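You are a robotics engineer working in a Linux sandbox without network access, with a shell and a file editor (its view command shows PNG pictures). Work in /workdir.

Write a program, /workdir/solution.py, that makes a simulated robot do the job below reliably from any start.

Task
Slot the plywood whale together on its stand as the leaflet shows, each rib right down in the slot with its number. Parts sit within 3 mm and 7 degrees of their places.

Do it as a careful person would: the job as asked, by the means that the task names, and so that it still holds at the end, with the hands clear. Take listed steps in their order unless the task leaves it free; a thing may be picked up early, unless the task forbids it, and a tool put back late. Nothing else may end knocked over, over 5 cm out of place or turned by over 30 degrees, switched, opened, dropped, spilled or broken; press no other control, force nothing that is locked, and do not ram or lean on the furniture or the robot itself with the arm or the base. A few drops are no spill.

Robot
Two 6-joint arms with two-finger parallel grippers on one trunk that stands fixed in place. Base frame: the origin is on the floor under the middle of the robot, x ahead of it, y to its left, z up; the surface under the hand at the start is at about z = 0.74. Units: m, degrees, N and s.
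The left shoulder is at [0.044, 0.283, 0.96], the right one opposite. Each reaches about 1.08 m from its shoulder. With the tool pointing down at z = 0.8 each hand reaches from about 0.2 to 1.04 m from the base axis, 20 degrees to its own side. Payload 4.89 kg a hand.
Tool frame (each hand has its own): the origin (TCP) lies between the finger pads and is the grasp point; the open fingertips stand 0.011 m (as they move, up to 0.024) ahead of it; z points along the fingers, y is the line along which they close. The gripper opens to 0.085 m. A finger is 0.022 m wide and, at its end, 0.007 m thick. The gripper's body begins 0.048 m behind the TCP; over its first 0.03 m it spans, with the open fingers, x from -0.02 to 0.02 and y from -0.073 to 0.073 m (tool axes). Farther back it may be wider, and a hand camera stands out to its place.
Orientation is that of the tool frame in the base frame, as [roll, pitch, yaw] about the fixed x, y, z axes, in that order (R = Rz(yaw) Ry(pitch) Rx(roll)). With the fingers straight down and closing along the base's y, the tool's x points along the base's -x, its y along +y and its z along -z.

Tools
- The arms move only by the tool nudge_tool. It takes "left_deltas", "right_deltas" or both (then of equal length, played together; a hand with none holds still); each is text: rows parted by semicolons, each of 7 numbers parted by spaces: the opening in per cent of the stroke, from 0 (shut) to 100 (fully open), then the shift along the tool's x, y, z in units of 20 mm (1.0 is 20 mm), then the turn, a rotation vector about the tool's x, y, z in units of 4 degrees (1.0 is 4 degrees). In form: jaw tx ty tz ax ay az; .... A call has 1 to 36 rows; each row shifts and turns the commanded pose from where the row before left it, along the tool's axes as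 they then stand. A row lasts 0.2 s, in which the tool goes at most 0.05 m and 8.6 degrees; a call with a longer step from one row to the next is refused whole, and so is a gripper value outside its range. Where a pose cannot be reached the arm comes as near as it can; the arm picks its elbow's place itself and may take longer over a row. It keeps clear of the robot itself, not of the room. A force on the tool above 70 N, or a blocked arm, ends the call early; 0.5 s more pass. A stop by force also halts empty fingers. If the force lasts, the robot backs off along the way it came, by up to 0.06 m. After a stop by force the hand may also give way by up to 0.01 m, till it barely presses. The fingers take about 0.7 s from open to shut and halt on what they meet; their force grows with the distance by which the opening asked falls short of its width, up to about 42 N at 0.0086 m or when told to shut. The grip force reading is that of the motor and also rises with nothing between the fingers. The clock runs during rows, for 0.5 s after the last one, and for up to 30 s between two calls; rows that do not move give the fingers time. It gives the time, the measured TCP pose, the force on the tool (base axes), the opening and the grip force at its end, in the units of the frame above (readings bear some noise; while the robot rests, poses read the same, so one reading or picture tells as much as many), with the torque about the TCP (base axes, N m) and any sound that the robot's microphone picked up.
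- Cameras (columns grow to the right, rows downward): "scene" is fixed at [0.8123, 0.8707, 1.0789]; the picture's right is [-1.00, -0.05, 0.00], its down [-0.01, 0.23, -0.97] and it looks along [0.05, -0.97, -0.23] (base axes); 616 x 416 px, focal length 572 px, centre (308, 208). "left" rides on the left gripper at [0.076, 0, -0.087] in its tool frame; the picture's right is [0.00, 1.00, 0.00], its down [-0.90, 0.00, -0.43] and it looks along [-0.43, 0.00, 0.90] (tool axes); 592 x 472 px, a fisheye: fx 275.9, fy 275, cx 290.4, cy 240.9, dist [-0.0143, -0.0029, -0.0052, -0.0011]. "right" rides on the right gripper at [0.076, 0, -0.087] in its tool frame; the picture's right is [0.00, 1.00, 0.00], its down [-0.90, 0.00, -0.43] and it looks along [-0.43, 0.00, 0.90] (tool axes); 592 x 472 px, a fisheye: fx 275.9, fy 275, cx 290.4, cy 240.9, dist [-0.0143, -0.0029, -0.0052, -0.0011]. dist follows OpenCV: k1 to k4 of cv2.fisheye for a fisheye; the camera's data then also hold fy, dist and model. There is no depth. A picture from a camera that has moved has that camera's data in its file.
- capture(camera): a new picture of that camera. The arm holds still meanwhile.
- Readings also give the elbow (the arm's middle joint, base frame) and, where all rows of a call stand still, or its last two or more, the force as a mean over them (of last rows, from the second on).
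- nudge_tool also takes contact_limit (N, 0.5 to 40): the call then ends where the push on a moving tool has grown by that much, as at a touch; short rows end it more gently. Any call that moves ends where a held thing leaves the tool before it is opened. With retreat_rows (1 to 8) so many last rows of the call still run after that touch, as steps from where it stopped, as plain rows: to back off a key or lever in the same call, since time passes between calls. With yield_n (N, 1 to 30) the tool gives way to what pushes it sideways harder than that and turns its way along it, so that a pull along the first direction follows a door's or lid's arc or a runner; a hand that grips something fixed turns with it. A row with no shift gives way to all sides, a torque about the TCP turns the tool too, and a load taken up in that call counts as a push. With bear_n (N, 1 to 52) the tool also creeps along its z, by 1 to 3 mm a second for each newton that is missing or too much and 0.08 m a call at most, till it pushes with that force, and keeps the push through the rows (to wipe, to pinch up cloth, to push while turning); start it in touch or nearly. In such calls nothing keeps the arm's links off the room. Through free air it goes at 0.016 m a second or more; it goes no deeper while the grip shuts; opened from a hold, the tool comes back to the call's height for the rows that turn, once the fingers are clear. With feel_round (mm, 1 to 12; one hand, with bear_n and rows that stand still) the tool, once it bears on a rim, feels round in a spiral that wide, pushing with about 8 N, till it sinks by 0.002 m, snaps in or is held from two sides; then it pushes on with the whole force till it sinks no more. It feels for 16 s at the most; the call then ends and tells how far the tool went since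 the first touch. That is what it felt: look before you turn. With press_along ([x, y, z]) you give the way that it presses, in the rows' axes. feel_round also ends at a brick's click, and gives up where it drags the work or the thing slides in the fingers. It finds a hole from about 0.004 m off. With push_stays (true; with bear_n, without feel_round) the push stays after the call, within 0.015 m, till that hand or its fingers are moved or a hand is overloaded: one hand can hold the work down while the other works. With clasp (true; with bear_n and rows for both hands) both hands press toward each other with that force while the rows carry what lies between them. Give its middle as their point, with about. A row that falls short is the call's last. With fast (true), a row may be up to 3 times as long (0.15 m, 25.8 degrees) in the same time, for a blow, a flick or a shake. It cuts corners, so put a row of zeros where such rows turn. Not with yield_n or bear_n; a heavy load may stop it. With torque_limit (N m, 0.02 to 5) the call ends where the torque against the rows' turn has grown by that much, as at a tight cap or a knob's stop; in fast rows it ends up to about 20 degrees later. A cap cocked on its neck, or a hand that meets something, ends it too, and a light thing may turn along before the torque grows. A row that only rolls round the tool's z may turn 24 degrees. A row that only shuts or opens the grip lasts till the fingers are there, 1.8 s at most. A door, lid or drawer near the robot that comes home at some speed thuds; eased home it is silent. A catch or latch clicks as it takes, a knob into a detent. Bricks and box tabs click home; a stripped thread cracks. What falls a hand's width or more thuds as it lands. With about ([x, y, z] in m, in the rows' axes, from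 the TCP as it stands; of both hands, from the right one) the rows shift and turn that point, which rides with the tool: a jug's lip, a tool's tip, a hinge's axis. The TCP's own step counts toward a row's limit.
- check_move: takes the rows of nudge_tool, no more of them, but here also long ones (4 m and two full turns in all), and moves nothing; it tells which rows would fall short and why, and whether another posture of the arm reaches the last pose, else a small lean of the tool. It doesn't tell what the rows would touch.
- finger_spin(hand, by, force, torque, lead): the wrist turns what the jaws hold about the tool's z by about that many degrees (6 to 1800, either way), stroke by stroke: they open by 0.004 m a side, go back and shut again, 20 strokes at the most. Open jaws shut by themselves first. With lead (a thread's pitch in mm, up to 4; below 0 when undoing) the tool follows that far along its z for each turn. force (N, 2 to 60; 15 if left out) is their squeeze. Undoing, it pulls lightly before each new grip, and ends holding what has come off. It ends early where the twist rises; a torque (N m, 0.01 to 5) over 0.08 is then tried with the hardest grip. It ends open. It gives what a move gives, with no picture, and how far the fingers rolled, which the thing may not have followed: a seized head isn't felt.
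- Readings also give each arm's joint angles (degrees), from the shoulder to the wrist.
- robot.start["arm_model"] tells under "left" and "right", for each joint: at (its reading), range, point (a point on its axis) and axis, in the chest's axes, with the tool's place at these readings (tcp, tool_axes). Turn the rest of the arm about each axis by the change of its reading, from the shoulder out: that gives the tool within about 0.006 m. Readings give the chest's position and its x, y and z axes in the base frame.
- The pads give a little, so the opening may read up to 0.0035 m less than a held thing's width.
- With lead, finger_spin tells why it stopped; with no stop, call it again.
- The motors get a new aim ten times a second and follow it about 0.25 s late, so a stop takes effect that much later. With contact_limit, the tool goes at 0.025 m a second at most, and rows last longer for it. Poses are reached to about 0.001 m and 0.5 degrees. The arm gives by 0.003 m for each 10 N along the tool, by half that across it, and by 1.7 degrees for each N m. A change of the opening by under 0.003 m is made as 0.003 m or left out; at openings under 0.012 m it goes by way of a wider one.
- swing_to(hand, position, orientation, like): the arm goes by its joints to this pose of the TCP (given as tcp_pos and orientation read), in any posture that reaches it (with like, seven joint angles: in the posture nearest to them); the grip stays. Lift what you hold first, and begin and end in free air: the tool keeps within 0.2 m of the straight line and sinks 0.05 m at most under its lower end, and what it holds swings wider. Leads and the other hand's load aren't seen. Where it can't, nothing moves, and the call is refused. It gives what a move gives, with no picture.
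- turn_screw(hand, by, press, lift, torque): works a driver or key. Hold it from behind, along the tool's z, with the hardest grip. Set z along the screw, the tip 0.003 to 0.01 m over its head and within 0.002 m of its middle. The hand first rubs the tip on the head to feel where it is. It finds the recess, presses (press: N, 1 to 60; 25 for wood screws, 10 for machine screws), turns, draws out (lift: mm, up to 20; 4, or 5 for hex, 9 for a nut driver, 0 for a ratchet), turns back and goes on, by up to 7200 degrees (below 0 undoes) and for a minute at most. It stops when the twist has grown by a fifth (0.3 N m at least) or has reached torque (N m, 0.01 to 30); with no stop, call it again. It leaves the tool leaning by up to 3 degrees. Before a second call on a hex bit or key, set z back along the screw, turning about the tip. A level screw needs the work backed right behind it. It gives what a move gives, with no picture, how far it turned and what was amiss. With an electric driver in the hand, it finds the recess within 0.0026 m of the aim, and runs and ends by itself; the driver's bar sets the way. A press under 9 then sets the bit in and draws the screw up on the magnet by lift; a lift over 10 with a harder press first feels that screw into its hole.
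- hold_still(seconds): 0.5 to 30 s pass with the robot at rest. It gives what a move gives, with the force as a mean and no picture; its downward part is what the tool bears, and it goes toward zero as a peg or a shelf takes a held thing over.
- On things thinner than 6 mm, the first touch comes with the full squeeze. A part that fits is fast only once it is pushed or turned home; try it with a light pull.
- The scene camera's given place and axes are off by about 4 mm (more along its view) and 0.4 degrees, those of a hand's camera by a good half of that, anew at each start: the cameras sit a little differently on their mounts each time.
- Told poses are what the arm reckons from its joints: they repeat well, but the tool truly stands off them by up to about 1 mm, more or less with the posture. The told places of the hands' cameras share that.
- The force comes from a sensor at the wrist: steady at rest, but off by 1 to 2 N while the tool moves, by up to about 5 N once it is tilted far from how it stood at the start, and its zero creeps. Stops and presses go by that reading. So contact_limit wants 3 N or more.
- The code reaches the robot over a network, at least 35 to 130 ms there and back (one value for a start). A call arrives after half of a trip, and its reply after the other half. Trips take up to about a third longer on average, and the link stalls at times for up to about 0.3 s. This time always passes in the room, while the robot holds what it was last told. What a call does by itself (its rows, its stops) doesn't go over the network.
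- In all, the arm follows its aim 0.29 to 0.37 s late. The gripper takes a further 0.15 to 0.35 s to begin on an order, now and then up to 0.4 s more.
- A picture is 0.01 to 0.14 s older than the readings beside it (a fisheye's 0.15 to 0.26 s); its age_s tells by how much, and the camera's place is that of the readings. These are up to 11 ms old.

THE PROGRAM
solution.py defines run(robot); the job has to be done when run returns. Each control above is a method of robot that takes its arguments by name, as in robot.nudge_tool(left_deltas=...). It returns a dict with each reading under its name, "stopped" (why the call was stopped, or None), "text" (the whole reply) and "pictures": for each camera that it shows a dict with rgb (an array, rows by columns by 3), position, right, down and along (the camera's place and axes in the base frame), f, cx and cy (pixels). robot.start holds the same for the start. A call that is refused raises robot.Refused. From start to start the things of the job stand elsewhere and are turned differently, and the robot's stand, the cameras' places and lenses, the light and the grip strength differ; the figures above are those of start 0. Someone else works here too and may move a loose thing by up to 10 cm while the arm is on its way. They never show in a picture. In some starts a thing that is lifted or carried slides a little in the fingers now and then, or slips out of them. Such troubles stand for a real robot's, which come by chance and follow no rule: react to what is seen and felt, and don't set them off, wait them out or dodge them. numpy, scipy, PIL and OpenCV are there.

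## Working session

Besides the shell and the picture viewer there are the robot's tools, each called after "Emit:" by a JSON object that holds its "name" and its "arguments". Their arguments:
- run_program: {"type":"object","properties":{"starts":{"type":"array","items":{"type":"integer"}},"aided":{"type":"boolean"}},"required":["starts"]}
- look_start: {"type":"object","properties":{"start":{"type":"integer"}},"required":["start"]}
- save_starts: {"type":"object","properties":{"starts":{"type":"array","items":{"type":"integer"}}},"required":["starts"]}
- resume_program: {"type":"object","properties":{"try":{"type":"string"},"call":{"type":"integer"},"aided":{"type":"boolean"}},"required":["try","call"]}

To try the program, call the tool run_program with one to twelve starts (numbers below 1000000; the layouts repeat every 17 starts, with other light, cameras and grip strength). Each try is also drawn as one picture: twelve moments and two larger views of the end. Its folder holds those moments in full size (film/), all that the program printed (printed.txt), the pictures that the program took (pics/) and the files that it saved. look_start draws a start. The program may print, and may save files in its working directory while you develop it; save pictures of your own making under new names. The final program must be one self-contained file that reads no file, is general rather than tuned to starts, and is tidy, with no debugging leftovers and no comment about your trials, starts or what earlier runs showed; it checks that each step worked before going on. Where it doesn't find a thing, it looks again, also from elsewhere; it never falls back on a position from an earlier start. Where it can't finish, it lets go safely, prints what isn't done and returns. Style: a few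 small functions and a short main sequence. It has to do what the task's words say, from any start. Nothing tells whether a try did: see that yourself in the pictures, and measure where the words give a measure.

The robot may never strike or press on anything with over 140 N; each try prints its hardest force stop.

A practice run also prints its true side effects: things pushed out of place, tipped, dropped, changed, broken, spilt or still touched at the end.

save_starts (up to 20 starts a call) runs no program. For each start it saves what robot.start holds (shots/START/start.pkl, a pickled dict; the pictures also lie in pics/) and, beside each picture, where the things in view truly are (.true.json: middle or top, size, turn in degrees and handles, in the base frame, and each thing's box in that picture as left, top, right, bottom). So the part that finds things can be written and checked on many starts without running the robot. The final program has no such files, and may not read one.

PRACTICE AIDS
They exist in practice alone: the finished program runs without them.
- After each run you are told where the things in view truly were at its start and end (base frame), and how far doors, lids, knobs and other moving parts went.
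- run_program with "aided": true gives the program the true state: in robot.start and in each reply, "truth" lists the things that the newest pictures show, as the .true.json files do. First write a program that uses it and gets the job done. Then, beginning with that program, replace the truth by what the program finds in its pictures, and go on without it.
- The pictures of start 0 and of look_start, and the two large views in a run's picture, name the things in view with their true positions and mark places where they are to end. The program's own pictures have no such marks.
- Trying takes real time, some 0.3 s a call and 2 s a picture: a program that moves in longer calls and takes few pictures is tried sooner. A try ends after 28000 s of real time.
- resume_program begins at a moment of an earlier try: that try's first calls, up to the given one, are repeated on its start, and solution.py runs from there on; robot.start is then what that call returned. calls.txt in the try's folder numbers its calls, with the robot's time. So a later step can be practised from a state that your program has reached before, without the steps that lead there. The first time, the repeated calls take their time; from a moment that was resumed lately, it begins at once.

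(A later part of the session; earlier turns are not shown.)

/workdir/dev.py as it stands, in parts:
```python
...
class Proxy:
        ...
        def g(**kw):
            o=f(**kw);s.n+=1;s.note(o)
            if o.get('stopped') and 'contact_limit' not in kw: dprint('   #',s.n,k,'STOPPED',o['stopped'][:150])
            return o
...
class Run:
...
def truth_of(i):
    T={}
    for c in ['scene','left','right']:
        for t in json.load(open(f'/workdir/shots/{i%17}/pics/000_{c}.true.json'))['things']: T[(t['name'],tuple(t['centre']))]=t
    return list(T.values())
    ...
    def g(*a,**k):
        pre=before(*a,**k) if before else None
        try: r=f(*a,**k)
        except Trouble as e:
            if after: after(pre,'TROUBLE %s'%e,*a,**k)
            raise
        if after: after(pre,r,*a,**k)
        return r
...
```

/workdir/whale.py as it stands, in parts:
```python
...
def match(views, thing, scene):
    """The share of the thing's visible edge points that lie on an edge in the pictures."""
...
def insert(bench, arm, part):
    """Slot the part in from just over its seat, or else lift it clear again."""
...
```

View /workdir/runs/028_start45/film.png

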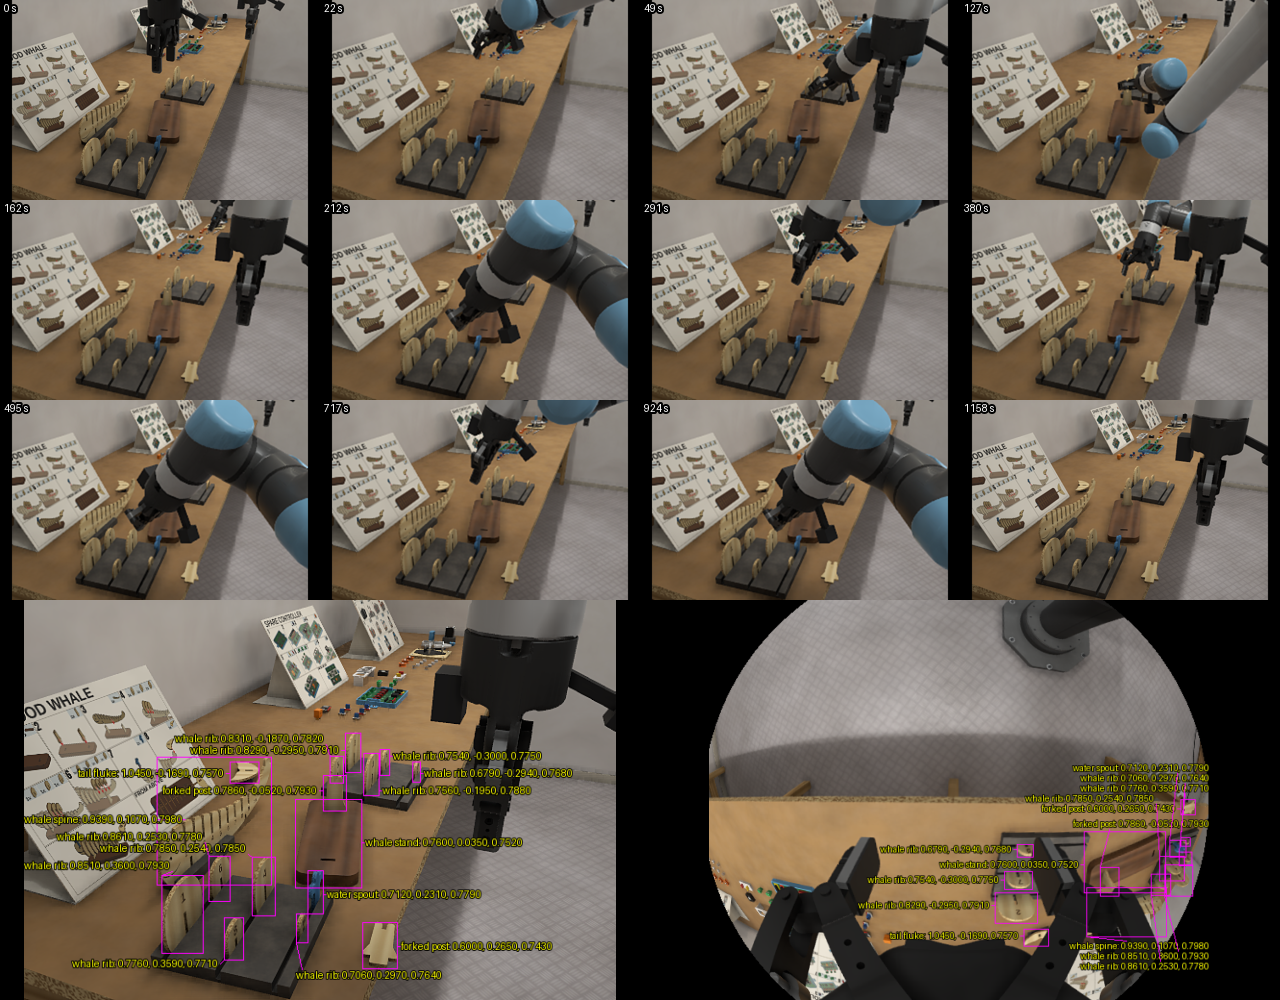

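```bash
cd /workdir; grep -hE '^(post|rib|spine|spout|fluke) ?[0-9]* #|press|BEAR 6' runs/028_start46/dev.txt | cut -c1-130 | head -44; grep -c . runs/028_start45/calls.txt; sed -n 60,63p runs/028_start45/calls.txt | cut -c1-400; grep -h "BEAR 6" runs/02[68]*/dev.txt | cut -c1-70 | head -30
```

```text
post 1 #27 t=52 23:52:29
    press #53 1.2:0 0.3:3 0.2:7 0.3:3 side 1
post 2 #57 t=125 23:53:35
    press #80 1.1:-0 0.2:4 0.2:7 0.2:1 side 1
spine #84 t=172 23:54:27
    press #111 1.2:-0 0.5:4 0.5:8 0.6:1 side 4
rib 1 #115 t=224 23:55:31
    press #139 0.1:-0 -0.3:3 -0.4:7 -0.3:3 side 3
rib 2 #143 t=275 23:56:24
    press #170 0.4:0 -0.4:4 -0.6:6 -0.3:1 side 2
rib 3 #174 t=337 23:57:30
    press #198 1.7:0 -0.2:1 -0.4:5 -0.2:1 side 3
rib 4 #202 t=392 23:58:30
    press #230 1.0:1 0.1:4 0.0:7 0.2:3 side 2
rib 5 #234 t=451 23:59:41
    press #259 2.1:0 0.0:3 -0.1:6 0.2:1 side 2
rib 6 #263 t=510 00:00:44
    press #287 0.8:0 -0.9:2 -1.1:5 -0.9:1 side 1
rib 7 #291 t=566 00:01:47
    press #314 2.3:-0 0.4:3 0.2:7 0.5:0 side 2
rib 8 #318 t=626 00:02:49
    press #340 1.3:0 -1.0:0 -1.0:0 side 1
rib 9 #344 t=679 00:03:48
    press #372 9.6:3 8.2:7 5.8:7 3.8:8 0.1:6 -0.1:10 0.0:3 side 1
rib 10 #376 t=738 00:05:03
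    press #403 0.9:0 0.3:3 -0.0:7 0.5:0 side 1
spout #407 t=800 00:06:08
    press #433 1.2:0 -0.2:3 -0.5:6 -0.7:10 -0.1:1 side 2
fluke #437 t=850 00:07:04
    BEAR 6 #463 went -0.9 0.1 -5.5 F 0.8 0.0 1.4 swing -23.8 -32.9 -26.9
    press #467 8.0:5 7.6:8 7.9:2 side 2
    BEAR 6 #484 went -2.7 2.3 -0.5 F -0.2 -1.0 4.1 swing -25.1 -35.9 -29.2
    BEAR 6 #502 went -1.9 0.0 -0.3 F -0.2 -0.3 4.7 swing -24.1 -38.5 -28.3
    BEAR 6 #519 went 3.1 -1.2 -14.3 F -1.7 1.8 0.3 swing -23.4 -39.8 -26.8
    press #521 -0.6:4 -0.5:1 side 3
435
60 141.5 s nudge_tool
61 143.0 s nudge_tool
62 145.4 s nudge_tool
63 146.3 s nudge_tool
    BEAR 6 #101 went -2.7 0.6 -6.9 F 0.1 -0.1 1.2 swing -0.3 0.7 10.9
    BEAR 6 #531 went 0.1 2.9 0.0 F 0.9 -1.7 3.5 swing 3.9 -39.4 5.5
    BEAR 6 #552 went -0.1 2.5 0.1 F 1.6 -1.8 3.9 swing 4.0 -39.4 6.3
    BEAR 6 #573 went 0.0 2.5 -0.1 F 0.9 -0.7 5.5 swing 4.1 -39.6 6.6
    BEAR 6 #591 went -0.3 2.4 -0.2 F 1.0 -0.6 3.8 swing 4.0 -39.1 6.6
    BEAR 6 #609 went 0.0 2.8 0.0 F 0.9 -1.3 4.3 swing 3.6 -39.1 6.1
    BEAR 6 #626 went -2.8 0.0 0.0 F 3.7 -1.7 4.6 swing 3.8 -39.5 6.4
    BEAR 6 #647 went 1.8 0.2 -14.1 F 2.5 0.6 0.8 swing 3.9 -39.4 7.5
    BEAR 6 #46 went 1.8 1.2 -9.7 F 1.4 -0.2 1.6 swing -1.1 -1.9 16.6
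    BEAR 6 #463 went -0.9 0.1 -5.5 F 0.8 0.0 1.4 swing -23.8 -32.9 -26
    BEAR 6 #484 went -2.7 2.3 -0.5 F -0.2 -1.0 4.1 swing -25.1 -35.9 -
    BEAR 6 #502 went -1.9 0.0 -0.3 F -0.2 -0.3 4.7 swing -24.1 -38.5 -
    BEAR 6 #519 went 3.1 -1.2 -14.3 F -1.7 1.8 0.3 swing -23.4 -39.8 -
    BEAR 6 #47 went -0.9 0.5 -6.6 F 0.9 -0.3 1.0 swing -0.1 -2.8 -16.0
    BEAR 6 #467 went -5.4 0.3 -8.4 F -2.9 -5.9 5.4 swing -10.8 29.1 8.
```

```bash
cd /workdir; python - <<'E'
import glob,re
for d in sorted(glob.glob('runs/02[0-8]*/dev.txt')):
    cur=None
    for l in open(d):
        m=re.match(r'^(post \d|rib \d+|spine|spout|fluke) #',l)
        if m: cur=m[1]
        if l.startswith('    press') and cur!='fluke':
            t=[tuple(map(float,x.split(':'))) for x in l.split() if ':' in x]
            if any(h>1.5 and f>=3 for h,f in t): print(d[5:16],cur,l.strip()[:140])
E
cat dev.py | grep -n "def from_truth" ; python - <<'E'
import sys; sys.path.insert(0,'/workdir')
from dev import *
for i in range(17):
    T=truth_of(i);g=lambda n:[t for t in T if t['name']==n][0]
    print(i,'stand',np.round(g('whale stand')['centre'][:2],2),round(g('whale stand')['yaw']),'fluke',np.round(g('tail fluke')['centre'][:2],2),round(g('tail fluke')['yaw']))
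E
```

```text
026_start28 post 1 press #56 2.7:3 2.2:8 1.5:10 0.9:14 -0.2:16 -0.7:19 -0.7:23 -0.6:1 side 2
028_start36 post 1 press #57 2.4:3 1.9:7 1.2:9 0.3:12 -0.8:14 -0.8:19 -0.8:2 side 3
028_start36 post 2 press #109 4.4:4 4.2:10 3.9:13 3.3:16 2.8:20 0.4:20 -1.9:20 -2.3:-1 side 3
028_start36 rib 1 press #190 3.0:4 0.7:4 -0.8:6 -0.9:10 -0.7:4 side 1
028_start36 rib 4 press #292 17.2:4 15.9:7 13.7:8 11.1:8 8.5:7 6.1:7 3.4:7 0.7:7 -0.3:10 -0.4:13 -0.1:2 side 3
028_start36 rib 6 press #359 19.0:5 18.3:9 16.7:10 13.9:10 11.8:10 9.1:9 6.0:9 3.8:9 0.1:7 -0.1:11 0.4:2 side 4
028_start46 rib 9 press #372 9.6:3 8.2:7 5.8:7 3.8:8 0.1:6 -0.1:10 0.0:3 side 1
028_start55 post 1 press #54 3.9:4 3.6:10 1.6:10 -0.3:10 -0.6:13 -0.7:17 -0.7:-1 side 2
53:def from_truth(b,T):
0 stand [ 0.82 -0.06] -94 fluke [ 0.96 -0.31] -13
1 stand [ 0.81 -0.07] -84 fluke [ 0.96 -0.39] 0
2 stand [ 0.83 -0.02] -79 fluke [ 1.05 -0.33] -30
3 stand [0.76 0.  ] -68 fluke [ 0.95 -0.35] -2
4 stand [ 0.85 -0.11] -107 fluke [ 1.07 -0.42] 14
5 stand [0.83 0.03] -90 fluke [ 0.89 -0.35] 4
6 stand [ 0.78 -0.08] -78 fluke [ 0.93 -0.36] -2
7 stand [ 0.74 -0.02] -70 fluke [ 0.96 -0.36] -24
8 stand [0.84 0.05] -97 fluke [ 1.02 -0.21] -6
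9 stand [0.76 0.01] -71 fluke [ 0.98 -0.32] 1
10 stand [ 0.8  -0.04] -76 fluke [ 0.96 -0.29] 13
11 stand [0.76 0.04] -73 fluke [ 1.04 -0.17] 23
12 stand [ 0.87 -0.11] -88 fluke [ 1.07 -0.44] -6
13 stand [ 0.85 -0.05] -92 fluke [ 0.95 -0.39] 23
14 stand [0.8  0.11] -68 fluke [ 0.9  -0.18] 23
15 stand [0.83 0.04] -101 fluke [ 0.96 -0.29] -7
16 stand [0.86 0.04] -93 fluke [ 0.99 -0.26] -5
```

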